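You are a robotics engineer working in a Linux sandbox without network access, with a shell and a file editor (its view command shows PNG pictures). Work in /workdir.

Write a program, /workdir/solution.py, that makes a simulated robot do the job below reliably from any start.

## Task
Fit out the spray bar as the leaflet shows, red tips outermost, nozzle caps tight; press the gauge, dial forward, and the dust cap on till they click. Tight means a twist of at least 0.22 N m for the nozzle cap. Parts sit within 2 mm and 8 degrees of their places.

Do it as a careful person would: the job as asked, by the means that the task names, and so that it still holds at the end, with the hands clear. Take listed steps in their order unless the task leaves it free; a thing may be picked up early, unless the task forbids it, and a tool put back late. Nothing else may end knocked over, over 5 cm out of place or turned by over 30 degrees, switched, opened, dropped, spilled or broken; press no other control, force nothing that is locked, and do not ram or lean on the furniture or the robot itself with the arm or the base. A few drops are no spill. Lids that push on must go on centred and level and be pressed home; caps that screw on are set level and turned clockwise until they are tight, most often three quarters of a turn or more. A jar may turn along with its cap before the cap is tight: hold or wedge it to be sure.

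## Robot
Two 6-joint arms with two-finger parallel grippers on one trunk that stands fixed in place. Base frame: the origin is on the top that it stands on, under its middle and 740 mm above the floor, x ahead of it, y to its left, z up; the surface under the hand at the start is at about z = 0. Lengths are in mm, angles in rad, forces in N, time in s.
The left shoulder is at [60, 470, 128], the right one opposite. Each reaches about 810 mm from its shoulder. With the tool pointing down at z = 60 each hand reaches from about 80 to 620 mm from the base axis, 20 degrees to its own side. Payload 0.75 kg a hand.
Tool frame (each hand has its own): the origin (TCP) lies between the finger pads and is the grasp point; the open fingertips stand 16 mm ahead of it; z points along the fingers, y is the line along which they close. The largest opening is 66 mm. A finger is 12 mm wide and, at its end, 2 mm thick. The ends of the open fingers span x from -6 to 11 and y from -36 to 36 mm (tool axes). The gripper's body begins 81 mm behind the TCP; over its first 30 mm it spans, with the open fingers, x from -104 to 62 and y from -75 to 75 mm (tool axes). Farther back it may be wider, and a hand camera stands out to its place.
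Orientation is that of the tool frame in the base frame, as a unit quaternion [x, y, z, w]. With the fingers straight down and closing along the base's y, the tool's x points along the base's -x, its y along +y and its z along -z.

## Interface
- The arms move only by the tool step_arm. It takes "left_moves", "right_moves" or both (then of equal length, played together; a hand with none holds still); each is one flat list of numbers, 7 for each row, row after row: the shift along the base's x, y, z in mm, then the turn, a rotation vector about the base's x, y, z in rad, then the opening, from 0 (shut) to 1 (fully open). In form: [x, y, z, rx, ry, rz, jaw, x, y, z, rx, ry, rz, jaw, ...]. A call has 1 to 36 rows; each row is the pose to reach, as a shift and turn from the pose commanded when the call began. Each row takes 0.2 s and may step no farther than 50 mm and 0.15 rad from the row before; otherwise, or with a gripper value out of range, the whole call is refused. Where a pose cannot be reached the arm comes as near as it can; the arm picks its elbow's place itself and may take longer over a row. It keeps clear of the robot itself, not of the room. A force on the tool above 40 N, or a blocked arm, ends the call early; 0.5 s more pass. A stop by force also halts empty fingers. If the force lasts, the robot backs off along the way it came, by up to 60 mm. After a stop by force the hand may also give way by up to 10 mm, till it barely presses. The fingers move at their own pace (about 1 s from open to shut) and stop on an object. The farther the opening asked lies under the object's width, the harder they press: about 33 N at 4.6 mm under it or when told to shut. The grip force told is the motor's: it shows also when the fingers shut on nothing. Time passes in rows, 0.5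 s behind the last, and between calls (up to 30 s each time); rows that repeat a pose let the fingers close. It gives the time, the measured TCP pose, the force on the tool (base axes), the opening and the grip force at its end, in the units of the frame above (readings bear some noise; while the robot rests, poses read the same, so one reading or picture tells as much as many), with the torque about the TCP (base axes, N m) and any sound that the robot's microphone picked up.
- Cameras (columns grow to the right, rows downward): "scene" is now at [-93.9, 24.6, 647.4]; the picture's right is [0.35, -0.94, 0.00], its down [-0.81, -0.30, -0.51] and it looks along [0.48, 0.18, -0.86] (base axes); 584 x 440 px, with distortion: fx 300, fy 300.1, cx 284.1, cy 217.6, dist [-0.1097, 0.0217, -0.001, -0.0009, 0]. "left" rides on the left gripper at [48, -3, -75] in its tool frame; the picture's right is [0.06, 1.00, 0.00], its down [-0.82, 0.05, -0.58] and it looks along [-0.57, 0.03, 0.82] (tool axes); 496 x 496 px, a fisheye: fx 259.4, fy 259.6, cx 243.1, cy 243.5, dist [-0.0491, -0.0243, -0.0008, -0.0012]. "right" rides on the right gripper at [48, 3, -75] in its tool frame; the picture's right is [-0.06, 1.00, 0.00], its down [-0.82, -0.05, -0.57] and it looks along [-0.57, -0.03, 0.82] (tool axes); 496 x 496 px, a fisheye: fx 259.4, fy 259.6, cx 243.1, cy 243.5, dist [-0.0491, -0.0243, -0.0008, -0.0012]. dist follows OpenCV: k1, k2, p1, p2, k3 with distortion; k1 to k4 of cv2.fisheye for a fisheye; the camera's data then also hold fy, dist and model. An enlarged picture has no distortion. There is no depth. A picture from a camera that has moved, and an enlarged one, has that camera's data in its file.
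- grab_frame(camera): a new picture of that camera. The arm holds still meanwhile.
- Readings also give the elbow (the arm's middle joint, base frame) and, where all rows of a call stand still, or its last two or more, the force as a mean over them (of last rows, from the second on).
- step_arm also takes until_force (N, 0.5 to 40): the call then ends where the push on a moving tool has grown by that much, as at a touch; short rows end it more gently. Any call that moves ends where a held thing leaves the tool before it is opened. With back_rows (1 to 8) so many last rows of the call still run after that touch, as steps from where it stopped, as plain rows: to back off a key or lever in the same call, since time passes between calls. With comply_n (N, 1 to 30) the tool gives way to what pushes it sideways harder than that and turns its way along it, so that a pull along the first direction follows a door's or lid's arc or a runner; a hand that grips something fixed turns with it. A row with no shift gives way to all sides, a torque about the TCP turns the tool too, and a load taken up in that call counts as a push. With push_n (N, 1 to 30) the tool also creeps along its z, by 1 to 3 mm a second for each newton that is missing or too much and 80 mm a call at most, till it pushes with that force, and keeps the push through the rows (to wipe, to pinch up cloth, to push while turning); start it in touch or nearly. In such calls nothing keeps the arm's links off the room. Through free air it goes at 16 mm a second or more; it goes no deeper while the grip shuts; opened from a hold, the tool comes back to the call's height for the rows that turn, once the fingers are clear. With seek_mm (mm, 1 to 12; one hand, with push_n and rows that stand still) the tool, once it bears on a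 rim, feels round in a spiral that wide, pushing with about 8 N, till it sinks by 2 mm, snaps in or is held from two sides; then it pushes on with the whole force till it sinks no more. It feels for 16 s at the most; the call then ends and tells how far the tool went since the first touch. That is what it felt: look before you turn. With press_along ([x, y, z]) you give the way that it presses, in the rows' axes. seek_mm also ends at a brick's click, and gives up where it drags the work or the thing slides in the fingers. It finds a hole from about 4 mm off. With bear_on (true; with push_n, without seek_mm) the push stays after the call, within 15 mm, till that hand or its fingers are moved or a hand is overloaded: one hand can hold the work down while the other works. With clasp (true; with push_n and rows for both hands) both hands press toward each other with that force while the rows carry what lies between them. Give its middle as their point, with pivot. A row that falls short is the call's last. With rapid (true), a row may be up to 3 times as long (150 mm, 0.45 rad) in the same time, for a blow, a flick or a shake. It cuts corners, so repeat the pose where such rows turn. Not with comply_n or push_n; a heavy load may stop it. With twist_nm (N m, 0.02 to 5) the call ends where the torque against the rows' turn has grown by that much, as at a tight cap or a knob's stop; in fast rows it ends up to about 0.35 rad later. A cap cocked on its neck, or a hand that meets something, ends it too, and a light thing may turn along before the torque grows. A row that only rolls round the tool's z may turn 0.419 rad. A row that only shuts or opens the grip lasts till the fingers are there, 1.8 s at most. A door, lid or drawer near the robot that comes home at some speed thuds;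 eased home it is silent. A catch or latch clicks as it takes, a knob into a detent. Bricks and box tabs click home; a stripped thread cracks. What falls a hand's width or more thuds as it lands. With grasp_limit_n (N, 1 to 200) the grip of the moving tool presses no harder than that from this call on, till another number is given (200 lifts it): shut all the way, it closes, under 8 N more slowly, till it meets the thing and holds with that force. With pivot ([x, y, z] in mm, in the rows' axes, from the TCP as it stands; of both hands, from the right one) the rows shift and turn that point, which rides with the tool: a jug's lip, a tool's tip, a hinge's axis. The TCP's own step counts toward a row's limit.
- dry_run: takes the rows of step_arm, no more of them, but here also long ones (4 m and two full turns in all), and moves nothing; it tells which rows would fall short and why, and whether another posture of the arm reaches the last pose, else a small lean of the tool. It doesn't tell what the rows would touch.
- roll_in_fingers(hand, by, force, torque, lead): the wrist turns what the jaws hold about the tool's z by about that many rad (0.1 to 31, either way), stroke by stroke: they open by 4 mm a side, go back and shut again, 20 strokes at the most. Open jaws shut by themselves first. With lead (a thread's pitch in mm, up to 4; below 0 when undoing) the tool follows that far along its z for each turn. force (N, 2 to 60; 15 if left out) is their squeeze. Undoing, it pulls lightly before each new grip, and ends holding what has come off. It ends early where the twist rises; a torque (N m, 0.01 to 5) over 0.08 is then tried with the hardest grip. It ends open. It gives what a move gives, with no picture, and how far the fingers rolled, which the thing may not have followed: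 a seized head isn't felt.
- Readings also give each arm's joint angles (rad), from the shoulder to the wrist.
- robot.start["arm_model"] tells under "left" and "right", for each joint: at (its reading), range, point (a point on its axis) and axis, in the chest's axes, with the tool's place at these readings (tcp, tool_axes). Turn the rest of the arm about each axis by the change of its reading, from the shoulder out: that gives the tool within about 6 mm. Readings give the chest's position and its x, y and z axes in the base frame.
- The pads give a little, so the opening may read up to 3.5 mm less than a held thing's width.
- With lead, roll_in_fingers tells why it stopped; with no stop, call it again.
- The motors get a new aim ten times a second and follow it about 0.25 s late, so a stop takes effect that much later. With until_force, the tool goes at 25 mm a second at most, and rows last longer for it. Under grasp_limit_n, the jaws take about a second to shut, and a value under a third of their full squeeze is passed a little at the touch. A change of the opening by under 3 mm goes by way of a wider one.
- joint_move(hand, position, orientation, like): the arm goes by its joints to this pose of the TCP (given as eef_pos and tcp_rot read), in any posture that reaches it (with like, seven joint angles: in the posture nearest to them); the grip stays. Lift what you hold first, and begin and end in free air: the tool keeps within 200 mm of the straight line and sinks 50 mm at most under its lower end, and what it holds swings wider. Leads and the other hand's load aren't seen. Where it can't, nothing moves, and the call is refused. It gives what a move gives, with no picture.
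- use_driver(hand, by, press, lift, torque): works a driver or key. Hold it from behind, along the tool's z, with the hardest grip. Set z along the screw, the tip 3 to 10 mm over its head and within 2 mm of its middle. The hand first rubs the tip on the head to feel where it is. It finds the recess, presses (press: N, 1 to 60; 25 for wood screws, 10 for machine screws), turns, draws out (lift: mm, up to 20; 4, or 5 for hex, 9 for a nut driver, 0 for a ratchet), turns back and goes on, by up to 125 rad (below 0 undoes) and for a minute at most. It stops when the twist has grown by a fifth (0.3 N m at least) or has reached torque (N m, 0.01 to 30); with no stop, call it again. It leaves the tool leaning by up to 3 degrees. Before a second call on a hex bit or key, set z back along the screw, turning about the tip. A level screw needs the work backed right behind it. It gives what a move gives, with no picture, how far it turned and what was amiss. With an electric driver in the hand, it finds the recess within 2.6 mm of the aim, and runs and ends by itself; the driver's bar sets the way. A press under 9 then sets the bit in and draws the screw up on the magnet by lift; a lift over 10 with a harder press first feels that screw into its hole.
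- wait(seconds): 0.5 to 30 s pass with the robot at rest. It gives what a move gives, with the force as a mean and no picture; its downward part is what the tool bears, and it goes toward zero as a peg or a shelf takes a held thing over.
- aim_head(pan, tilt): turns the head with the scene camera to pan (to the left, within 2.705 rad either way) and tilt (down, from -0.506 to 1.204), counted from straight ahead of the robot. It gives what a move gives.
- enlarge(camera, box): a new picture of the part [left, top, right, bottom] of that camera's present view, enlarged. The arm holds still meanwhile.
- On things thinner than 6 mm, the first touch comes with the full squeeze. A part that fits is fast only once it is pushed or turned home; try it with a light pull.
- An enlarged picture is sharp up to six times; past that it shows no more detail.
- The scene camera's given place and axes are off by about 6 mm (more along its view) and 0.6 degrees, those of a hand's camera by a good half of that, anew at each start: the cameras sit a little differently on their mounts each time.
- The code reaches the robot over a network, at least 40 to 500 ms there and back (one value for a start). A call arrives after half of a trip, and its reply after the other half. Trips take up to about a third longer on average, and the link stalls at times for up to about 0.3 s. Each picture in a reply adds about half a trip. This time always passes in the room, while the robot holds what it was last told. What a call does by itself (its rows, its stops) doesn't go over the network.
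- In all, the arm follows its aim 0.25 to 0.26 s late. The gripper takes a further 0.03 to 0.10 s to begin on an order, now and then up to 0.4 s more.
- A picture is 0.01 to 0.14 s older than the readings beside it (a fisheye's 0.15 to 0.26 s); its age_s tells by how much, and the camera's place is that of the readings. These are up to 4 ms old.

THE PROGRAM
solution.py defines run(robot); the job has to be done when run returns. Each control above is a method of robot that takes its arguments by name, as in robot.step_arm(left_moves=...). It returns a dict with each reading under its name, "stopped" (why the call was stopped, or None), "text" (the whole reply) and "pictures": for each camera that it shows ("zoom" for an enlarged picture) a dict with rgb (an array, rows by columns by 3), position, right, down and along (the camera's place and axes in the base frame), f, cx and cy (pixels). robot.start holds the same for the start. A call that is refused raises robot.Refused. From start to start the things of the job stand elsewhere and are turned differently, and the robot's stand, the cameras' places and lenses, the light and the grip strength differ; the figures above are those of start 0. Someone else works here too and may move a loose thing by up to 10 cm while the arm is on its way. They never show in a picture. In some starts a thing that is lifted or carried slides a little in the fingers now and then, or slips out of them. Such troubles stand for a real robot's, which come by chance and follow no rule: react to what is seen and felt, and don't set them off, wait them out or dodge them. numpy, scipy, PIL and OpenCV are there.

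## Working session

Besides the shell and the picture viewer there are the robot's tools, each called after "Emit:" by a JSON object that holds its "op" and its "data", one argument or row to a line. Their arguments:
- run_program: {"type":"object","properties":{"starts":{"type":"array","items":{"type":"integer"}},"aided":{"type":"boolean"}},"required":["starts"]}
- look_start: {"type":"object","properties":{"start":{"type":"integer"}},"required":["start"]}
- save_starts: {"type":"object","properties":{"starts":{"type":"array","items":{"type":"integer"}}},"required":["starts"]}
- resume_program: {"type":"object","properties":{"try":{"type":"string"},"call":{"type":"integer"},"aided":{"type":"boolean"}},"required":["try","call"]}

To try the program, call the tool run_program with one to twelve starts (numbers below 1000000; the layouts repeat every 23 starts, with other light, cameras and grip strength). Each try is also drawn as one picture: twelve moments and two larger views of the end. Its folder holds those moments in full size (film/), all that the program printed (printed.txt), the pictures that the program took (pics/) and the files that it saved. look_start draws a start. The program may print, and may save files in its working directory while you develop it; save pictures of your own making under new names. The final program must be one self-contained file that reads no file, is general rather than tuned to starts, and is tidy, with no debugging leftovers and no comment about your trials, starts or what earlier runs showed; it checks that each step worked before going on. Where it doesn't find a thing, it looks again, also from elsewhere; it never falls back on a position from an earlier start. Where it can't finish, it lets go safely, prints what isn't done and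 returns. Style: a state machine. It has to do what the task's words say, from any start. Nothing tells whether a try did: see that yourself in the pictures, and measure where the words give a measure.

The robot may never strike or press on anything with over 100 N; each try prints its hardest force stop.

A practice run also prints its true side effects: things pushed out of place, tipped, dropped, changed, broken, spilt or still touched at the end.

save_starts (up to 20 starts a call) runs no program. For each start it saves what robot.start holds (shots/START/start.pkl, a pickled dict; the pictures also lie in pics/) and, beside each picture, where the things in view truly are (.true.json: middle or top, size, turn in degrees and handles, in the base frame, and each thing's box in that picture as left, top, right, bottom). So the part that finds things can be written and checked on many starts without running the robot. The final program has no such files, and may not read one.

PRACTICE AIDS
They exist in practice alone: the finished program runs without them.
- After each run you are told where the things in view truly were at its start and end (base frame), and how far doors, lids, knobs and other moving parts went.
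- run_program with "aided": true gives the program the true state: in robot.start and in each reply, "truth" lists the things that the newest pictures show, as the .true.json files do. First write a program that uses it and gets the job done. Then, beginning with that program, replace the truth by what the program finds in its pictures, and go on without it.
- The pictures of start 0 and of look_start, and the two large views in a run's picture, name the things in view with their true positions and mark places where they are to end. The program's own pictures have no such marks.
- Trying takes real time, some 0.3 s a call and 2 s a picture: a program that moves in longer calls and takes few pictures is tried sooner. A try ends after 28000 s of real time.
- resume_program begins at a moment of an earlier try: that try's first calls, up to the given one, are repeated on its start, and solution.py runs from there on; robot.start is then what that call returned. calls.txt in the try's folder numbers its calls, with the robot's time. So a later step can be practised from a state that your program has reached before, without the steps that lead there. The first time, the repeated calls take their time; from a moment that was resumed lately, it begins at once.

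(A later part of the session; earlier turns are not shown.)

```bash
cd /workdir && cat src/d_job.py
```

```text
# ---------------------------------------------------------------- the job

HOVER = 83.0            # height of a part's foot as it is lined up over its place
YAWS = np.arange(24) * np.pi / 12
LEANS = (0.0, 0.26, 0.52)
TIGHT = 0.42            # N m as read; the wrist's friction is a small part of it
MOST_TROUBLES = 10      # in one step


@dataclass
class Step:
    kind: Kind
    y: float            # its place along the bar
    troubles: int = 0


def leaflet_steps():
    steps = []
    for y, tip in zip(PORTS, (RED_TIP, YELLOW_TIP, YELLOW_TIP, RED_TIP)):
        steps += [Step(BLUE_STRAINER, y), Step(tip, y)]
    steps += [Step(NOZZLE_CAP, y) for y in PORTS]
    return steps + [Step(PRESSURE_GAUGE, GAUGE_NIPPLE), Step(ORANGE_CAP, DUST_NIPPLE)]


@dataclass
class Grasp:
    merit: float
    arm: Arm
    part: Part
    pose: Pose
    lean: float


def off_centre(pose):
    return np.hypot(*pose.t[:2])


class Job:
    """The state machine: each state is a method that returns the next one."""

    def __init__(self, robot):
        self.arms = [Arm(robot, hand) for hand in ("left", "right")]
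        self.bench = Bench(robot, [arm.shoulder for arm in self.arms])
        self.steps = leaflet_steps()
        self.arm, self.plan = self.arms[0], None
        self.held = None        # the part's pose in the tool's frame
        self.missed = []        # parts that were not found where they seemed to be

    def run(self):
        state = self.begin
        while state:
            note("STATE", state.__name__, self.kind.name if self.steps else "")  # dev
            try:
                state = state()
            except Trouble as trouble:
                print(f"{self.kind.name}: {trouble}")
                note("TROUBLE", trouble)  # dev
                self.steps[0].troubles += 1
                state = self.recover if self.steps[0].troubles < MOST_TROUBLES + 3 else None

    @property
    def kind(self):
        return self.steps[0].kind

    def place(self, height):
        """The pose of the present step's part over its place."""
        return self.bench.bar @ upright([0, self.steps[0].y, height])

    @property
    def fitter(self):
        """The arm that serves the present step's place."""
        return min(self.arms, key=lambda arm: np.linalg.norm(self.place(0).t - arm.shoulder))

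    @property
    def ceiling(self):
        """The TCP's height on its way."""
        return max([150] + [part.pose.t[2] + part.kind.height + 38 for part in self.bench.fitted])

    # -- planning

    def best_grasp(self, arm, part, leans=None):
        kind, gauge = part.kind, part.kind is PRESSURE_GAUGE
        options = [(part.pose @ kind.grasp(yaw, lean), lean)
                   for lean in leans or LEANS[gauge:] for yaw in (YAWS[:1] if gauge else YAWS)]
        hand = hand_points(kind.opening)
        gaps = self.bench.clearance(np.array([pose(hand) for pose, _ in options]), part)
        grasps = []
        for (pose, lean), gap in zip(options, gaps):
            twist, stretch = abs(arm.twist(pose)), arm.stretch(pose.raised(30))
            merit = min(gap, 14) - 22 * lean - twist - 100 * (twist > 2.7) - 600 * max(stretch - 0.95, 0)
            grasps.append(Grasp(merit, arm, part, pose, lean))
        return max(grasps, key=lambda grasp: grasp.merit)

    def is_direct(self, grasp):
        """Whether the part can go to its place in this grasp."""
        return grasp.arm is self.fitter and (grasp.lean == 0 or self.kind is PRESSURE_GAUGE)

    def free_spot(self):
        """A clear place on the table that both the holding and the fitting arm reach."""
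        spots = np.array([[x, y, 0.0] for x in range(130, 330, 10) for y in range(-400, 400, 10)])
        reach = np.max([np.linalg.norm((spots - arm.shoulder)[:, :2], axis=1) for arm in (self.arm, self.fitter)], 0)
        room = self.bench.clearance(spots[:, None], self.plan.part)
        way = np.linalg.norm(spots - self.plan.part.pose.t, axis=1)
        return spots[np.argmax(np.minimum(room, 70) - np.maximum(reach - 510, 0) - 0.02 * way)]

    def carrying(self, goal, yaw):
        """The tool's pose that has the held part upright at the goal, with the tool at this yaw."""
        pose = goal @ self.held.inv
        if self.kind is not PRESSURE_GAUGE:
            pose = goal.moved(by=UP * wrap(yaw - pose.yaw)) @ self.held.inv
        return pose

    def over_place(self, height):
        return self.carrying(self.place(height), self.bench.bar.yaw)

    # -- measuring

    def sight_bar(self, view, blockers=(), doubt=spread(4, 0.02), radius=8, reaches=(14, 8, 5, 3)):
        """Correct the arm's pose by the bar in a view, and the view's pose with it."""
        arm, bar = self.arm, self.bench.bar
        match = fit([view], BAR, bar, doubt, [arm.fingers, *blockers, *self.bench.bodies[1:]], radius, reaches)
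        note("bar", match.pose([0, self.steps[0].y, RIM]) - self.place(RIM).t, np.degrees(bar.to(match.pose)[3:]), match.share, match.count)  # dev
        if match.share < 0.4 or match.count < 50:
            raise Trouble("the hand's camera does not find the bar")
        arm.learn(match, bar, spread(0.1, 0.002))
        view.pose = arm.tool @ arm.mount

    def sight_part(self, span, radius):
        """Find the planned part anew with the hand's camera."""
        part, kind = self.plan.part, self.kind
        view = self.arm.look(part.middle, span)
        match = max((fit([view], kind.shape, part.pose.moved(by=yaw * UP), spread((8, 8, 4), 0.02, 0.3),
                         [self.arm.fingers, *self.bench.bodies], radius) for yaw in kind.yaws),
                    key=lambda match: match.count * match.share)
        note("part", match.pose.t, match.pose.t - part.pose.t, np.degrees([match.pose.lean, match.pose.yaw]), match.share, match.count)  # dev
        if match.share < 0.6 or match.count < 30:
            self.missed.append(part)
            raise Trouble("it is not where it seemed to be")
        part.pose = upright(match.pose.t, match.pose.yaw if len(kind.yaws) > 1 else 0)

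    def sight_held(self, view):
        """Measure how the part sits in the fingers."""
        tool = self.arm.tool
        axes = np.kron(np.eye(2), tool.R)
        doubt = axes @ np.diag([2.5, 1.5, 2.5, 0.03, 0.1, 0.1]) ** 2 @ axes.T
        match = fit([view], self.kind.shape, tool @ self.held, doubt, [self.arm.fingers], 5, (16, 8, 5, 3))
        note("held", (tool.inv @ match.pose).t, np.degrees(rotvec((tool.inv @ match.pose).R @ self.held.R.T)), match.share, match.count)  # dev
        if match.share < 0.5 or match.count < 30:
            raise Trouble("it is not seen in the fingers")
        self.held = tool.inv @ match.pose

    def sight_both(self):
        """Measure the held part and the bar in one picture; return the part's pose on its place."""
        arm, kind = self.arm, self.kind
        view = arm.look(Part(kind, arm.tool @ self.held).middle / 2 + self.place(60).t / 2, 48 + kind.height / 3)
        self.sight_held(view)
        self.sight_bar(view, [(kind.shape, arm.tool @ self.held)])
        offset = self.place(0).inv @ arm.tool @ self.held
        note("offset", offset.t, np.degrees(rotvec(offset.R)))  # dev
        return offset

    # -- states

    def begin(self):
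        for arm in self.arms:
            arm.jaw = 46
            arm.travel(arm.home, 300)
        if not any(self.bench.aim(pan, 0.95) for pan in (0.15, 0.4, -0.1)):
            raise Trouble("the spray bar is not to be seen")
        return self.calibrate

    def calibrate(self):
        """Find each hand camera's seat by the fingers, and each arm's errors by the bar."""
        bar = self.bench.bar
        for self.arm, y in zip(self.arms, (100, -150)):
            arm = self.arm
            arm.travel(downward(bar([0, y, 175]), bar.yaw), 175)
            view = arm.look(arm.tool([3, 0, 6]), 40)
            match = max((fit([view], *arm.fingers, spread(4, 0.006), radius=radius, reaches=(2 * radius, 12, 6, 3))
                         for radius in (6, 10)), key=lambda match: match.share)
            note("fingers", (arm.tool.inv @ match.pose).t, match.share)  # dev
            if match.share < 0.6:
                raise Trouble("a hand's camera does not find its fingers")
            arm.mount = match.pose.inv @ view.pose
            self.sight_bar(arm.look(), doubt=spread(20, 0.07), radius=40)
            self.sight_bar(arm.look(bar([0, y, 50]), 110))
            arm.travel(arm.home, self.ceiling)
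        self.arm = None
        return self.choose

    def choose(self):
        """Take stock, and choose the part, the arm and the grasp for the present step."""
        self.bench.survey()
        grasps = [self.best_grasp(arm, part) for part in self.bench.loose if part.kind is self.kind
                  for arm in self.arms]
        if not grasps:
            raise Trouble("none is to be seen")
        self.plan = max(grasps, key=lambda grasp: grasp.merit + 8 * self.is_direct(grasp) - 20 * sum(
            apart(grasp.part.pose, part.pose) < 20 for part in self.missed if part.kind is self.kind))
        self.arm = self.plan.arm
        note("plan", self.arm.hand, self.plan.part.pose.t, self.plan.merit, self.plan.lean, np.degrees(self.plan.pose.yaw))  # dev
        return self.inspect

    def inspect(self):
        """Look at the part from above; at the gauge, from before its dial."""
        arm, pose = self.arm, self.plan.pose
        arm.jaw = self.kind.opening
        arm.travel(pose.moved(50 * pose.R[:, 0] * (self.kind is PRESSURE_GAUGE)), self.ceiling)
        self.sight_part(60, 22)
        self.plan = self.best_grasp(arm, self.plan.part)
        if np.linalg.norm(arm.tool.to(self.plan.pose)[3:]) > 0.3 or apart(arm.tool, self.plan.pose) > 25:
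            arm.travel(self.plan.pose, self.ceiling)
        return self.grasp

    def grasp(self):
        arm, kind, part, pose = self.arm, self.kind, self.plan.part, self.plan.pose
        arm.move(pose.raised(kind.height - kind.grip + 20), pace=0.7)
        before = part.pose
        self.sight_part(max(35, 0.7 * kind.height), 8)
        pose = part.pose @ before.inv @ pose if kind is PRESSURE_GAUGE else pose.moved(part.pose.t - before.t)
        if apart(arm.tool, pose) > 3:
            arm.trim(pose.raised(kind.height - kind.grip + 12), 2, 5)
        arm.trim(pose, 1.3, 1.8, 12)
        note("grasp miss", arm.tool.to(pose))  # dev
        held = arm.tool.inv @ part.pose
        arm.grip(0, grasp_limit_n=kind.squeeze)
        note("opening", arm.opening, arm.reply[arm.hand + "_grip_force"])  # dev
        if not kind.width - 4 < arm.opening < kind.width + 2.5:
            raise Trouble("the fingers missed it")
        self.held = held.moved([0, -held([0, 0, kind.grip])[1], 0])
        arm.move(arm.tool.raised(30))
        return self.offer if self.is_direct(self.plan) else self.ferry

    def ferry(self):
        """Stand the part where the fitting arm can take it from straight above."""
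        arm, part = self.arm, self.plan.part
        part.pose = goal = upright(self.free_spot())
        yaw = self.best_grasp(arm, part, [self.plan.lean]).pose.yaw
        note("ferry to", goal.t, np.degrees(yaw))  # dev
        arm.travel(self.carrying(goal, yaw), self.ceiling)
        self.sight_held(arm.look(Part(self.kind, arm.tool @ self.held).middle, 45))
        arm.move(self.carrying(goal.raised(25), yaw), pace=0.7)
        arm.trim(self.carrying(goal.raised(10), yaw), 4, 3)
        arm.move(self.carrying(goal.raised(-3), yaw), pace=0.15)
        note("set down at", (arm.tool @ self.held).t)  # dev
        self.let_go()
        return self.withdraw

    def let_go(self):
        self.held = None
        self.arm.grip(self.kind.opening)
        self.arm.move(self.arm.tool.raised(25))

    def withdraw(self):
        self.arm.travel(self.arm.home, self.ceiling)
        return self.choose if self.steps and self.steps[0].troubles < MOST_TROUBLES else self.finish

    def offer(self):
        """Bring the part over its place."""
        self.arm.travel(self.over_place(HOVER + 28), self.ceiling)
        self.sight_both()
        return self.insert

    def insert(self):
        """Line the part up and lower it, till it is seen to be in its place."""
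        arm, kind = self.arm, self.kind
        arm.heard = ""
        for _ in range(5):
            lead = self.held.t[2]
            for _ in range(3):
                arm.trim(self.over_place(HOVER), 0.8, 3, lead)
                offset = self.sight_both()
                if off_centre(offset) < 1.1 and offset.lean < 0.05:
                    break
            arm.move(self.over_place(kind.aim), pace=0.15, lead=lead)
            offset = self.sight_both()
            if offset.t[2] > kind.entered and off_centre(offset) < 1.3:
                arm.press(3)
                offset = self.sight_both()
            if offset.t[2] < kind.entered and off_centre(offset) < 2.5:
                return {NOZZLE_CAP: self.screw, PRESSURE_GAUGE: self.click, ORANGE_CAP: self.click}.get(kind, self.check)
            note("RETRY")  # dev
            arm.move(arm.tool.raised(HOVER - offset.t[2]))
        raise Trouble("it does not go into its place")

    def screw(self):
        """Turn the cap stroke by stroke till it is tight."""
        arm, kind = self.arm, self.kind
        self.held = None
        for _ in range(10):
            turned = arm.roll(min(arm.q[5] + 2.4, 4.9), 0.14, twist_nm=0.15)
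            note("stroke", turned, arm.torque, arm.opening, self.place(0).inv(arm.tool([0, 0, 12])))  # dev
            for _ in range(8 if arm.reply["stopped"] else 0):
                arm.roll(0.05, 0.14)
                note("torque", arm.torque, arm.opening)  # dev
                if arm.torque > TIGHT:
                    return self.check
            arm.grip(kind.opening)
            arm.roll(arm.q[5] - 2.4, 0.4)
            self.sight_bar(arm.look(self.place(60).t, 55), [(CAP, self.place(67))])
            arm.trim(downward(self.place(84).t, arm.tool.yaw), 1.5, 2.5, 12)
            arm.relax()
            arm.grip(0)
            if not kind.width - 4 < arm.opening < kind.width + 2.5:
                raise Trouble("the fingers missed it")
        raise Trouble("it does not come tight")

    def click(self):
        """Press the part on, harder and harder, till it clicks."""
        arm = self.arm
        for force in (8, 13, 18, 24):
            if "snap" in arm.heard or "click" in arm.heard:
                return self.check
            arm.press(force)
            note("pressed", force, arm.heard, (self.place(0).inv @ arm.tool @ self.held).t)  # dev
        return self.check

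    def check(self):
        """Let go, and see that the part is home."""
        arm, kind = self.arm, self.kind
        arm.relax()
        self.let_go()
        aside = 50 if kind is PRESSURE_GAUGE else -20
        arm.move(Pose(arm.tool.R, self.place(kind.seat + kind.height + 42).t + aside * arm.tool.R[:, 0]), pace=0.7)
        part = Part(kind, self.place(kind.seat))
        view = arm.look(part.middle, 48 + kind.height / 3)
        self.sight_bar(view, [part.body])
        match = max((fit([view], kind.shape, part.pose.moved(by=yaw * UP), spread((2, 2, 4), 0.05, 0.3), [arm.fingers], 4)
                     for yaw in kind.yaws[:3]), key=lambda match: match.count * match.share)
        note("check", (part.pose.inv @ match.pose).t, np.degrees([match.pose.lean, match.pose.yaw]), match.share, match.count)  # dev
        self.bench.fitted.append(part)
        self.steps.pop(0)
        return self.withdraw

    def recover(self):
        """Put down what is held, and begin the step again."""
        arm = self.arm
        if arm is None:
            return self.choose if self.steps[0].troubles < MOST_TROUBLES else self.finish
        if self.plan is None:
            return self.begin
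        if self.held and arm.opening > self.kind.width - 4:
            arm.move(arm.tool.raised(30))
            return self.ferry
        self.let_go()
        return self.withdraw

    def finish(self):
        for step in self.steps:
            print(f"Not done: {step.kind.name}, {step.y:+.0f} mm along the bar")


def run(robot):
    Job(robot).run()
```

```bash
cd /workdir && cat src/b_arm.py
```

```text
# ---------------------------------------------------------------- arms

JOINTS = [0, 1, 3, 4, 5, 6]
LEAST_STEP = np.array([5, 12, 5, 0, 0, 10]) / 1000    # a joint is left alone for less than this
FULL_OPENING = 66.0
HAND_LENGTH, ARM_LENGTH = 200.0, 590.0                # wrist to TCP; shoulder to wrist, at most


class Chain:
    """An arm's nominal kinematics."""

    def __init__(self, start, hand):
        model = start["arm_model"][hand]
        chest = Pose(np.transpose(start["chest axes"]), start["chest position"])
        self.zero, self.range = np.array(model["at"])[JOINTS], np.array(model["range"])[JOINTS]
        self.points = chest(model["point"])[JOINTS]
        self.axes = unit(np.array(model["axis"])[JOINTS]) @ chest.R.T
        self.end = chest @ Pose(turn(rotvec(np.transpose(model["tool_axes"]))), model["tcp"])

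    def forward(self, q):
        """The tool's pose and its Jacobian."""
        frame, points, axes = Pose(), [], []
        for point, axis, R in zip(self.points, self.axes, turn(self.axes * (q - self.zero)[:, None])):
            points.append(frame(point))
            axes.append(frame.R @ axis)
            frame = frame @ Pose(R, point - R @ point)
        tool = frame @ self.end
        return tool, np.vstack([np.cross(axes, tool.t - points).T, np.transpose(axes)])

    def inverse(self, pose, q):
        scale = np.array([1, 1, 1, 200, 200, 200])
        for _ in range(60):
            tool, jacobian = self.forward(q)
            miss, slope = scale * tool.to(pose), scale[:, None] * jacobian
            if np.abs(miss).max() < 0.005:
                break
            step = np.linalg.solve(slope.T @ slope + 4 * np.eye(6), slope.T @ miss)
            q = np.clip(q + step * min(1, 0.3 / np.abs(step).max()), *self.range.T)
        return q


class Trouble(Exception):
    """A step did not go as it should."""


class Arm:
    """One arm.  A Kalman filter learns from its pictures how far it truly is from its readings."""

    STEADY = np.r_[[0.03] * 6, 0.015, 0.015, 10, 10, 4, 0.008, 0.008, 0.012]   # joints, sag, base
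    PASSING = np.r_[[1.2] * 3, [0.006] * 3]                                    # what changes as it moves

    def __init__(self, robot, hand):
        self.robot, self.hand = robot, hand
        self.chain = Chain(robot.start, hand)
        self.shoulder = self.chain.points[1]
        self.error, self.doubt = np.zeros(20), np.diag(np.r_[self.STEADY, self.PASSING] ** 2)
        self.reading, self.heard = None, ""
        self.read(robot.start)
        self.aim, self.jaw = self.q, self.opening
        self.lens = robot.start["pictures"][hand]
        self.mount = self.reading.inv @ given_pose(self.lens)
        self.home = downward(self.shoulder * [1, 0.92, 0] + [210, 0, 300])

    def read(self, reply):
        reading = Pose(Rotation.from_quat(reply[self.hand + "_tcp_rot"]).as_matrix(),
                       reply[self.hand + "_eef_pos"])
        way = reading.to(self.reading or reading)
        keep = np.r_[np.ones(14), [0.97 * np.exp(-np.linalg.norm(way / ([150] * 3 + [1] * 3)))] * 6]
        self.error = keep * self.error
        self.doubt = keep * self.doubt * keep[:, None] + np.diag((1 - keep ** 2) * np.r_[self.STEADY, self.PASSING] ** 2)
        self.q = self.chain.inverse(reading, np.array(reply[self.hand + "_joint angles"])[JOINTS])
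        self.reply, self.reading, self.opening = reply, reading, reply[self.hand + "_opening"]
        self.heard += str(reply.get("heard", ""))

    # -- where the tool is

    def _basis(self, q):
        tool, jacobian = self.chain.forward(q)
        sag = jacobian[:, 1:3] * jacobian[2, 1:3] / 400
        return tool, np.c_[jacobian, sag, lever(tool.t - [250, 100, 0]), np.eye(6)]

    @property
    def tool(self):
        tool, basis = self._basis(self.q)
        return tool.moved(*np.split(basis @ self.error, 2))

    @property
    def fingers(self):
        return finger_shape(self.opening), self.tool

    @property
    def torque(self):
        """What resists a clockwise turn of the wrist, N m."""
        return -self.reading.R[:, 2] @ self.reply[self.hand + "_moment"]

    def joints_for(self, pose, q):
        for _ in range(3):
            q = self.chain.inverse(pose.moved(*np.split(-self._basis(q)[1] @ self.error, 2)), q)
        return q

    def learn(self, match, truth, tolerance):
        """Correct the tool's pose, given where a fitted body truly is; return the body's new pose."""
        before = self.tool
        effect = lever(match.pose.t - before.t) @ self._basis(self.q)[1]
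        noise = np.linalg.inv(match.information + np.linalg.inv(spread(100, 1))) + tolerance
        gain = self.doubt @ effect.T @ np.linalg.inv(effect @ self.doubt @ effect.T + noise)
        self.error = self.error + gain @ match.pose.to(truth)
        self.doubt = self.doubt - gain @ effect @ self.doubt
        return self.tool @ before.inv @ match.pose

    def look(self, at=None, span=0.0):
        """The whole picture, or the part within `span` mm of a point, enlarged."""
        camera = self.tool @ self.mount
        if at is None:
            return View(self.robot.grab_frame(camera=self.hand)["pictures"][self.hand], camera)
        box = View(self.lens, camera).box(at, span)
        return View(self.robot.enlarge(camera=self.hand, box=box)["pictures"]["zoom"], camera)

    def past_fingers(self, view):
        """The pixels of a whole picture that the fingers cannot hide."""
        rays = view.rays(view.grid)
        local = rays @ self.tool.R
        return (rays @ view.pose.R[:, 2] > 0.6) & (local[..., 0] > -0.42 * local[..., 2]) & (rays[..., 2] < -0.7)

    # -- what it can reach

    def bearing(self, place):
        return np.arctan2(*(place - self.shoulder)[1::-1])

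    def twist(self, pose):
        return wrap(pose.yaw - self.bearing(pose.t))

    def stretch(self, pose):
        return np.linalg.norm(pose([0, 0, -HAND_LENGTH]) - self.shoulder) / ARM_LENGTH

    def eased(self, pose):
        """The pose, leant back toward the shoulder as far as the arm's length asks."""
        axis = unit(np.cross(pose.t - self.shoulder, UP))
        for _ in range(20):
            if self.stretch(pose) < 0.975:
                break
            pose = pose.moved(by=0.04 * axis)
        return pose

    # -- moving

    def _play(self, q):
        """How far behind its aim friction keeps each joint."""
        reach = np.linalg.norm((self.chain.forward(q)[0].t - self.shoulder)[:2])
        return np.array([1.5, max(13, 0.047 * reach), 7, 1.5, 3.5, 1.5]) / 1000

    def _step(self, rows, **options):
        rows = np.c_[rows, np.full(len(rows), self.jaw / FULL_OPENING)]
        self.read(self.robot.step_arm(**{self.hand + "_moves": rows.ravel().tolist()}, **options))
        if self.reply["stopped"] and "twist_nm" not in options:
            self.aim = self.q
            raise Trouble(f"the {self.hand} arm was stopped: {self.reply['stopped']}")

    def _follow(self, legs):
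        """Play straight legs, each given as its joint aim and its pace (1 is the fastest)."""
        poses = [self.chain.forward(self.aim)[0]]
        for self.aim, pace in legs + legs[-1:]:
            start = poses[-1]
            way = start.to(self.chain.forward(self.aim)[0])
            count = int(max(np.linalg.norm(way[:3]) / 45, np.linalg.norm(way[3:]) / 0.14) / pace) + 1
            poses += [start.moved(*np.split(way * (i + 1) / count, 2)) for i in range(count)]
        for first in range(0, len(poses) - 1, 20):
            self._step([poses[first].to(pose) for pose in poses[first + 1:first + 21]])

    def move(self, *poses, pace=0.3, lead=0.0, least=LEAST_STEP):
        """Go straight through poses.  Where a joint's step is too small to take, the others make up
        for it, so that the point `lead` mm ahead of the TCP still gets to its place."""
        q, legs = self.q, []
        slack = np.clip(self.aim - q, -self._play(q), self._play(q))
        self.aim = q + slack
        for pose in poses:
            goal = self.joints_for(pose, q)
            still = np.abs(goal - q) < least
            slope = np.diag([1, 1, 0.15, 20, 20, 20]) @ lever(lead * pose.R[:, 2]) @ self.chain.forward(goal)[1]
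            goal[~still] += np.linalg.pinv(slope[:, ~still]) @ slope[:, still] @ (goal - q)[still]
            goal[still] = q[still]
            slack = np.where(np.abs(goal - q) > 0.001, np.sign(goal - q) * self._play(goal), slack)
            slack[1] *= not still[1]
            if not legs and np.abs(goal - q).max() > 0.02:
                legs.append((q + slack, 1))
            legs.append((goal + slack, pace))
            q = goal
        self._follow(legs)

    def trim(self, pose, across, along, lead=0.0):
        """Move till the point `lead` mm ahead of the TCP rests this near its place."""
        for _ in range(6):
            miss = pose([0, 0, lead]) - self.tool([0, 0, lead])
            level = abs(miss[2]) < along and np.linalg.norm(self.tool.to(pose)[3:]) < 0.03
            if level and np.hypot(*miss[:2]) < across:
                break
            self.move(pose, lead=lead, least=LEAST_STEP * (1 if level else 0.35))

    def travel(self, pose, height):
        """Rise to `height` at least, and cross over to the pose, or to `height` above it."""
        start = self.tool
        poses = [self.eased(start.raised(height - start.t[2]))] if start.t[2] < height - 12 else []
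        start, end = (Pose(p.R, [*p.t[:2], max(p.t[2], height)]) for p in (start, pose))
        swing = UP * (self.bearing(end.t) + self.twist(end) - self.bearing(start.t) - self.twist(start))
        way = start.to(end.moved(by=-swing))
        count = int(np.linalg.norm(way[:3]) / 180 + abs(swing[2]) / 1.1) + 1
        for share in np.arange(1, count + 1) / count:
            poses.append(self.eased(start.moved(*np.split(way * share, 2)).moved(by=swing * share)))
        self.move(*poses, pace=1.0)

    def press(self, force):
        """Push straight down for a moment."""
        self._step(np.zeros((8, 6)), push_n=force, press_along=[0, 0, -1])
        self.aim = self.q + np.eye(6)[1] * self._play(self.q)

    def relax(self):
        """Aim where the arm is, so that it neither presses nor creeps."""
        self._follow([(self.q, 1)])

    def roll(self, angle, step, **options):
        """Turn the wrist alone, clockwise, by `step` rad a row at most; return how far it went."""
        before, count = self.q[5], int(abs(angle) / step) + 1
        axis = self.chain.forward(self.aim)[0].R[:, 2]
        self._step([np.r_[0, 0, 0, axis * angle * (i + 1) / count] for i in range(count)], **options)
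        self.aim = np.r_[self.aim[:5], self.q[5]]
        return before - self.q[5]

    def grip(self, opening, **options):
        self.jaw = opening
        self._step(np.zeros((1, 6)), **options)
```

```bash
cd /workdir && cat src/a_vision.py
```

```text
"""Fit out the spray bar: strainers and tips, nozzle caps, gauge and dust cap.

Things are located by fitting their outlines in enlarged pictures.  Every grasp and every
insertion is aimed by measuring the part and its place in one picture of the hand's camera.
Lengths are in mm and angles in rad; z = 0 is the table.
"""
from dataclasses import dataclass, field
from functools import cached_property
from itertools import combinations

import cv2
import numpy as np
from scipy.spatial import ConvexHull, cKDTree
from scipy.spatial.transform import Rotation

UP = np.array([0.0, 0.0, 1.0])
EYE = np.eye(3)


# ---------------------------------------------------------------- geometry

def unit(v):
    return v / np.linalg.norm(v, axis=-1, keepdims=True)


def turn(rotvec):
    return Rotation.from_rotvec(rotvec).as_matrix()


def rotvec(matrix):
    return Rotation.from_matrix(matrix).as_rotvec()


def cross_matrix(v):
    return np.cross(EYE, v)


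def lever(arm):
    """What a shift and turn at one point come to at a point `arm` away from it."""
    return np.block([[EYE, -cross_matrix(arm)], [0 * EYE, EYE]])


def between(a, b):
    """The shortest turn that takes direction a to direction b."""
    axis = np.cross(a, b)
    sine = np.linalg.norm(axis)
    return axis * np.arctan2(sine, a @ b) / (sine + 1e-12)


def wrap(angle, period=2 * np.pi):
    return (angle + period / 2) % period - period / 2


class Pose:
    """A frame: its axes R and its origin t."""

    def __init__(self, R=EYE, t=(0, 0, 0)):
        self.R, self.t = np.array(R, float), np.array(t, float)

    def __matmul__(self, other):
        return Pose(self.R @ other.R, self(other.t))

    def __call__(self, points):
        return np.asarray(points, float) @ self.R.T + self.t

    @property
    def inv(self):
        return Pose(self.R.T, -self.t @ self.R)

    @property
    def yaw(self):
        return np.arctan2(-self.R[0, 1], self.R[1, 1])

    @property
    def lean(self):
        return np.arccos(np.clip(self.R[2, 2], -1, 1))

    def moved(self, shift=(0, 0, 0), by=(0, 0, 0)):
        return Pose(turn(by) @ self.R, self.t + shift)

    def raised(self, height):
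        return self.moved(UP * height)

    def to(self, other):
        """Shift and turn that lead from this pose to the other."""
        return np.r_[other.t - self.t, rotvec(other.R @ self.R.T)]


def apart(a, b):
    """The level distance between two poses."""
    return np.hypot(*(a.t - b.t)[:2])


def upright(place, yaw=0.0):
    return Pose(turn(UP * yaw), place)


def downward(place, yaw=0.0):
    """The tool pointing down; at yaw 0 its camera is on the robot's side."""
    return Pose(turn(UP * yaw) @ np.diag([-1.0, 1.0, -1.0]), place)


# ---------------------------------------------------------------- shapes

class Solid:
    """A convex body of one paint, or, with `facing`, a flat patch on one."""

    def __init__(self, corners, paint, traced=True, facing=None):
        self.corners, self.paint = np.asarray(corners, float), paint
        self.traced, self.facing = traced, facing
        self.middle = self.corners.mean(0)
        self.size = np.linalg.norm(self.corners - self.middle, axis=1).max()

    @cached_property
    def planes(self):
        return np.unique(ConvexHull(self.corners).equations.round(5), axis=0)


def lathe(profile, at=(0, 0, 0), sides=48, axis=2, phase=0.0):
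    """Corners of a turned body, from its (radius, height) pairs."""
    angles = np.arange(sides) * 2 * np.pi / sides + phase
    swell = 1 + (np.pi / sides) ** 2 / 3 if sides > 12 else 1
    points = [[swell * r * np.cos(a), swell * r * np.sin(a), z] for r, z in profile for a in angles]
    return np.roll(points, axis - 2, axis=1) + at


def block(x, y, z, bevel=0.0):
    """Corners of a box, from its spans."""
    return [np.array([x[i], y[j], z[k]]) + bevel * (1 - 2 * np.array([i, j, k])) * (1 - EYE[face])
            for face in range(3 if bevel else 1) for i in (0, 1) for j in (0, 1) for k in (0, 1)]


PORTS = (108.0, 36.0, -36.0, -108.0)   # along the bar's y, from the gauge's end
GAUGE_NIPPLE, DUST_NIPPLE = 176.0, -176.0
RIM, NIPPLE_TOP = 77.0, 73.5


def bar_shape():
    solids = []
    for y in PORTS:
        solids += [Solid(lathe([(12.42, 57.5), (12.42, 75.2), (11.3, RIM)], (0, y, 0)), "brass"),
                   Solid(lathe([(16.5, 43.4), (16.5, 57.5)], (0, y, 0), 6), "brass")]
    for y, hexagon, stem, nose, bore in ((GAUGE_NIPPLE, 11.95, 5.0, 3.4, 2.22),
                                         (DUST_NIPPLE, 16.4, 9.5, 7.9, 6.7)):
        solids += [Solid(lathe([(stem, 58.3), (stem, 70.9), (nose, NIPPLE_TOP)], (0, y, 0)), "brass"),
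                   Solid(lathe([(hexagon, 44.4), (hexagon, 58.3)], (0, y, 0), 6), "brass"),
                   Solid(lathe([(bore, NIPPLE_TOP)], (0, y, 0)), "grey", facing=UP)]
    for side in (1, -1):
        y = 72 * side
        solids += [Solid(block((-21.7, 21.7), (y - 9.7, y + 9.7), (1.2, 51.4), 2.0), "green"),
                   Solid(block((-42.6, 42.6), (y - 14.5, y + 14.5), (2.7, 3.2)), "grey"),
                   Solid(lathe([(21, 198 * side), (21, 219.3 * side)], (0, 0, 31.5), 6, 1, np.pi / 2), "grey")]
    for y in np.arange(-198, 198, 66):
        solids.append(Solid(lathe([(16.65, y), (16.65, y + 66)], (0, 0, 31.5), axis=1), "grey"))
    return solids


def finger_shape(opening):
    tip = np.array([[-1.9, -0.1, 16], [8.1, -0.1, 16], [-1.9, 1.6, 16], [8.1, 1.6, 16]])
    root = np.array([[-12.5, 2.9, -14], [13.3, 2.9, -14], [-12.5, 10, -14], [13.3, 16.6, -14]])
    solids = []
    for side in (1, -1):
        for ends, traced in (((tip, root), True), ((root + 0.2 * UP, 2 * root - tip), False)):
            corners = (np.vstack(ends) + [0, opening / 2, 0]) * [1, side, 1]
            solids.append(Solid(corners, "black", traced))
    return solids


def tip_shape(paint):
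    return [Solid(lathe([(9.42, 0), (9.42, 4.4)]), paint),
            Solid(lathe([(6.47, 4.4), (6.47, 14.8), (4.34, 18.45)]), paint),
            Solid(lathe([(2.37, 18.45)]), "grey", facing=UP)]


BAR = bar_shape()
STRAINER = [Solid(lathe([(9.4, 19.7), (9.4, 21.8)]), "blue"),
            Solid(lathe([(4.28, 21.8)]), "hole", facing=UP),
            Solid(lathe([(7.1, 0), (7.1, 19.7)]), "mesh", traced=False)]
CAP = [Solid(np.r_[lathe([(17.37, 0), (17.37, 15.9)], sides=12), lathe([(15.9, 17.4)])], "black"),
       Solid(lathe([(7.4, 17.4)]), "hole", facing=UP)]
DUST_CAP = [Solid(lathe([(13.9, 0), (13.9, 16.85), (13.0, 17.7)]), "orange")]
GAUGE = [Solid(lathe([(25, -11.2), (25, 12)], (0, 0, 50), axis=0), "steel", traced=False),
         Solid(lathe([(22.45, -11.3)], (0, 0, 50), axis=0), "white", facing=-EYE[0]),
         Solid(lathe([(12.27, 0), (12.27, 17.4)]), "brass")]


# ---------------------------------------------------------------- pictures

class View:
    """A picture with its camera's lens and pose."""

    def __init__(self, picture, pose=None):
        self.rgb = np.asarray(picture["rgb"], np.float32)
        self.pose = pose or given_pose(picture)
        self.f = np.array([picture["f"], picture.get("fy", picture["f"])], float)
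        self.centre = np.array([picture["cx"], picture["cy"]], float)
        self.lens, self.k = picture.get("model"), np.array(picture.get("dist", ()), float)
        self.size = np.array(self.rgb.shape[1::-1])

    @cached_property
    def grid(self):
        return np.stack(np.meshgrid(*map(np.arange, self.size)), -1)

    def _pixels(self, local):
        x, y, z = np.moveaxis(local, -1, 0)
        k = self.k
        if self.lens == "fisheye":
            r = np.hypot(x, y) + 1e-12
            angle = np.arctan2(r, z)
            scale = angle * np.polyval([*k[::-1], 1], np.minimum(angle, 1.3) ** 2) / r
            u, v = x * scale, y * scale
        else:
            u, v = x / np.maximum(z, 1e-3), y / np.maximum(z, 1e-3)
            if self.lens == "radial":
                r2 = u * u + v * v
                scale = np.polyval([k[4], k[1], k[0], 1], r2)
                u, v = (u * scale + 2 * k[2] * u * v + k[3] * (r2 + 2 * u * u),
                        v * scale + 2 * k[3] * u * v + k[2] * (r2 + 2 * v * v))
        return np.stack([u, v], -1) * self.f + self.centre

    def project(self, points):
        return self._pixels(self.pose.inv(points))

    def sees(self, points, margin=4):
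        local = self.pose.inv(points)
        pixels = self._pixels(local)
        inside = ((pixels > margin) & (pixels < self.size - 1 - margin)).all(-1)
        return inside & (unit(local)[..., 2] > 0.5)

    def shows(self, mask, point):
        """Whether a point appears within the mask."""
        return bool(self.sees(point) and mask[tuple(self.project(point).round().astype(int)[::-1])])

    def rays(self, pixels):
        flat = (np.asarray(pixels, float) - self.centre) / self.f
        if self.lens == "fisheye":
            r = np.linalg.norm(flat, axis=-1, keepdims=True) + 1e-12
            angle = r
            for _ in range(12):
                angle = r / np.polyval([*self.k[::-1], 1], np.minimum(angle, 1.3) ** 2)
            local = np.concatenate([flat * np.sin(angle) / r, np.cos(angle)], -1)
        else:
            local = np.concatenate([flat, np.ones_like(flat[..., :1])], -1)
            for _ in range(12 if self.lens else 0):
                local[..., :2] += (pixels - self._pixels(local)) / self.f
        return unit(local) @ self.pose.R.T

    def on_level(self, pixels, height):
        rays = self.rays(pixels)
        return self.pose.t + rays * (height - self.pose.t[2]) / np.minimum(rays[..., 2:], -1e-3)

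    def box(self, point, span):
        """The part of the picture to enlarge, to see `span` mm to each side of a point."""
        half = span * self.f[0] / np.linalg.norm(point - self.pose.t)
        half = np.clip(half * self.size / self.size[0], self.size / 12, self.size / 2 - 1)
        middle = np.clip(self.project(point), half, self.size - 1 - half)
        return np.r_[middle - half, middle + half].round().astype(int).tolist()

    def mask(self, bodies, grow=0):
        """The pixels that the bodies cover."""
        mask = np.zeros(self.rgb.shape[:2], np.uint8)
        for solids, pose in bodies:
            for solid in solids:
                corners = pose(solid.corners)
                if self.sees(corners, -40).any():
                    pixels = np.clip(self.project(corners), -3000, 3000).round().astype(np.int32)
                    cv2.fillConvexPoly(mask, cv2.convexHull(pixels), 1)
        return cv2.dilate(mask, np.ones((2 * grow + 1,) * 2, np.uint8)) > 0


def given_pose(picture):
    axes = np.column_stack([picture["right"], picture["down"], picture["along"]])
    return Pose(Rotation.from_matrix(axes).as_matrix(), picture["position"])


def likeness(rgb, paint):
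    """A measure that falls by about 1 across the outline of a thing of this paint."""
    r, g, b = np.moveaxis(rgb, -1, 0)
    total = r + g + b + 20
    if paint == "black":
        return -np.log(total) / 0.8
    if paint == "white":
        return np.log(3 * rgb.min(-1) + 20) / 0.6
    weights = {"brass": (4, 1.67, -5.67), "yellow": (2.86, 2.86, -5.72), "red": (3.33, -3.33, 0),
               "orange": (4.44, -2.22, -2.22), "blue": (-2.5, 0, 2.5), "green": (-4, 4, 0),
               "grey": (-5.5, 0, 5.5), "hole": (8.3, 0, -8.3)}[paint]
    return np.minimum(rgb @ np.array(weights, np.float32) / total, 1.05 if paint == "red" else 9)


# ---------------------------------------------------------------- fitting outlines

def contour(solid, eye, spacing):
    """Points and tangents, `spacing` rad apart, on a solid's outline as seen from the eye."""
    sight = solid.corners - eye
    ahead = unit(solid.middle - eye)
    depth = sight @ ahead
    if depth.min() < 1 or (solid.facing is not None and ahead @ solid.facing > -0.15):
        return np.zeros((0, 3)), np.zeros((0, 3))
    across = unit(np.cross(ahead, [0.6, 0.64, 0.48]))
    flat = np.c_[sight @ across, sight @ np.cross(ahead, across)] / depth[:, None]
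    hull = cv2.convexHull(1000 * flat.astype(np.float32), returnPoints=False)[:, 0]
    starts, ends = solid.corners[hull], solid.corners[np.roll(hull, -1)]
    arc = np.r_[0, np.cumsum(np.linalg.norm(unit(ends - eye) - unit(starts - eye), axis=1))]
    at = np.arange(spacing / 2, arc[-1], spacing)
    edge = np.searchsorted(arc, at) - 1
    share = ((at - arc[edge]) / np.diff(arc)[edge])[:, None]
    return starts[edge] * (1 - share) + ends[edge] * share, unit(ends[edge] - starts[edge])


def pierce(solid, eye, rays, grow):
    """How far along each ray it enters the solid; infinite where it misses."""
    gaps = solid.planes[:, :3] @ eye + solid.planes[:, 3] - grow
    rates = rays @ solid.planes[:, :3].T + 1e-12
    entry = np.where(rates < 0, -gaps / rates, 0).max(1)
    return np.where(entry < np.where(rates > 0, -gaps / rates, 1e9).min(1), entry, np.inf)


def outline(view, solids, pose, blockers=(), step=4.0):
    """The visible outline: its points in the body's frame, pixels, outward normals and solids."""
    eye = pose.inv(view.pose.t)
    pieces = [(i, *contour(s, eye, step / view.f[0])) for i, s in enumerate(solids) if s.traced]
    owner = np.concatenate([np.full(len(p), i) for i, p, _ in pieces])
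    points, tangents = (np.concatenate([piece[k] for piece in pieces]) for k in (1, 2))
    paints = np.array([s.paint if s.facing is None else "" for s in solids])[owner]
    shown = view.sees(pose(points))
    for body, (others, place) in enumerate([(solids, pose), *blockers]):
        eye = place.inv(view.pose.t)
        sight = (place.inv @ pose)(points) - eye
        distance, rays = np.linalg.norm(sight, axis=1), unit(sight)
        for i, other in enumerate(others):
            near = shown & (np.linalg.norm(np.cross(rays, other.middle - eye), axis=1) < other.size + 1)
            if not body:
                near &= owner != i
            if other.facing is None and near.any():
                hidden = pierce(other, eye, rays[near], 0.3 if body else -0.1) < distance[near] - 0.3
                merged = np.isfinite(pierce(other, eye, rays[near], 0.3)) & (paints[near] == other.paint)
                shown[near] = ~(hidden | merged)
    points, tangents = points[shown], tangents[shown]
    pixels = view.project(pose(points))
    along = unit(view.project(pose(points + 0.1 * tangents)) - pixels)
    return points, pixels, np.c_[along[:, 1], -along[:, 0]], owner[shown]


def sample(image, pixels):
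    pixels = pixels.astype(np.float32)
    return cv2.remap(image, pixels[..., 0], pixels[..., 1], cv2.INTER_LINEAR,
                     borderMode=cv2.BORDER_REPLICATE)


def find_edges(view, pixels, normals, paints, reach):
    """For each outline pixel: how far along its normal the paint ends, and how clearly."""
    width = 2 * (max(1, round(reach / 5)) + 1)
    offsets = np.arange(-reach - 4 - width / 2, reach + 4.1 + width / 2, 0.5)
    lines = pixels[:, None] + offsets[:, None] * normals[:, None]
    sideways = (normals[:, ::-1] * [-1, 1])[:, None]
    colours = sum(sample(view.rgb, lines + side * sideways) for side in (-1, 0, 1)) / 3
    like = np.zeros(colours.shape[:2])
    for paint in set(paints):
        like[paints == paint] = likeness(colours[paints == paint], paint)
    dial = paints == "white"      # ends at its bezel, however dark it is beyond
    like[dial] = np.maximum(like[dial], like[dial].max(1, keepdims=True) - 0.7)
    sums = np.c_[np.zeros(len(like)), np.cumsum(like, 1)]
    at = np.flatnonzero(np.abs(offsets) <= reach)
    fall = (sums[:, at] - sums[:, at - width] - sums[:, at + width + 1] + sums[:, at + 1]) / width
    best = np.argmax(np.minimum(fall, 3) * (1 - 0.5 * (offsets[at] / reach) ** 2), 1)
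    rows, around = np.arange(len(like)), np.arange(-6, 7)
    window = colours[rows[:, None], at[best][:, None] + np.arange(-7, 8)]
    contrast = window[:, -5:-1].mean(1) - window[:, 1:5].mean(1)
    profile = np.einsum("nkc,nc->nk", window, contrast)
    slope = np.maximum(profile[:, 2:] - profile[:, :-2], 0) * np.exp(-0.5 * (around / 7) ** 2)
    slope = np.maximum(slope - 0.35 * slope.max(1, keepdims=True), 0)
    return offsets[at[best]] + 0.5 * (slope @ around) / (slope.sum(1) + 1e-6), fall[rows, best]


def rough_shift(view, solids, pose, blockers, radius):
    """The shift across the line of sight, of `radius` mm at most, that best matches the picture."""
    points, pixels, normals, owner = outline(view, solids, pose, blockers, 6.0)
    if len(points) < 8:
        return np.zeros(3)
    middle = pose(points).mean(0)
    distance = np.linalg.norm(middle - view.pose.t)
    cell = max(radius * view.f[0] / distance / 14, 0.7)
    grid = cell * np.stack(np.meshgrid(np.arange(-14, 15), np.arange(-14, 15)), -1).reshape(-1, 2)
    paints = np.array([s.paint for s in solids])[owner]
    score = np.zeros(len(grid))
    for paint in set(paints):
        image = cv2.GaussianBlur(likeness(view.rgb, paint), (0, 0), 0.6 * cell)
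        spots = pixels[paints == paint][:, None] + grid
        out = (1 + cell) * normals[paints == paint][:, None]
        score += np.clip(sample(image, spots - out) - sample(image, spots + out), -0.3, 0.8).sum(0)
    shift = grid[np.argmax(score * (1 - 0.15 * (grid ** 2).sum(1) / (14 * cell) ** 2))]
    return view.pose.t + distance * view.rays(view.project(middle) + shift) - middle


@dataclass
class Match:
    pose: Pose
    share: float = 0.0          # of the visible outline, the part that was found in its place
    count: int = 0
    information: np.ndarray = field(default_factory=lambda: np.zeros((6, 6)))


def spread(shift, lean, yaw=None):
    """A covariance of shift and turn, from standard deviations."""
    return np.diag(np.r_[np.ones(3) * shift, lean, lean, lean if yaw is None else yaw] ** 2)


def fit(views, solids, guess, prior, blockers=(), radius=0.0, reaches=(10, 5, 3)):
    """The pose at which the body's outline lies on the edges in the views."""
    pose = guess.moved(rough_shift(views[0], solids, guess, blockers, radius)) if radius else guess
    stiffness, paints = np.linalg.inv(prior), np.array([s.paint for s in solids])
    for reach in reaches:
        found = []
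        for view in views:
            points, pixels, normals, owner = outline(view, solids, pose, blockers)
            if len(points):
                offsets, fall = find_edges(view, pixels, normals, paints[owner], reach)
                found.append((view, points, pixels + offsets[:, None] * normals, normals, fall))
        if not found:
            return Match(guess)
        trust = np.clip((np.concatenate([f[4] for f in found]) - 0.15) / 0.25, 0, 1)
        for round_ in range(6):
            slopes, misses = [], []
            for view, points, edges, normals, _ in found:
                places = pose(points)
                pixels = view.project(places)
                slope = np.stack([((view.project(places + 0.01 * axis) - pixels) * normals).sum(1)
                                  for axis in EYE], 1) / 0.01
                slopes.append(np.c_[slope, np.cross(places - pose.t, slope)])
                misses.append(((edges - pixels) * normals).sum(1))
            slopes, misses = np.concatenate(slopes), np.concatenate(misses)
            scale = max(1.0, reach * 0.6 ** (round_ + 0.5))
            weights = trust / (1 + (misses / scale) ** 2) ** 2 / (2 * scale)
            information = slopes.T @ (slopes * weights[:, None])
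            step = np.linalg.solve(information + stiffness,
                                   slopes.T @ (weights * misses) - stiffness @ guess.to(pose))
            pose = pose.moved(step[:3], step[3:])
    good = (trust > 0.3) & (np.abs(misses) < 1.8)
    return Match(pose, good.mean(), int(good.sum()), information)
```

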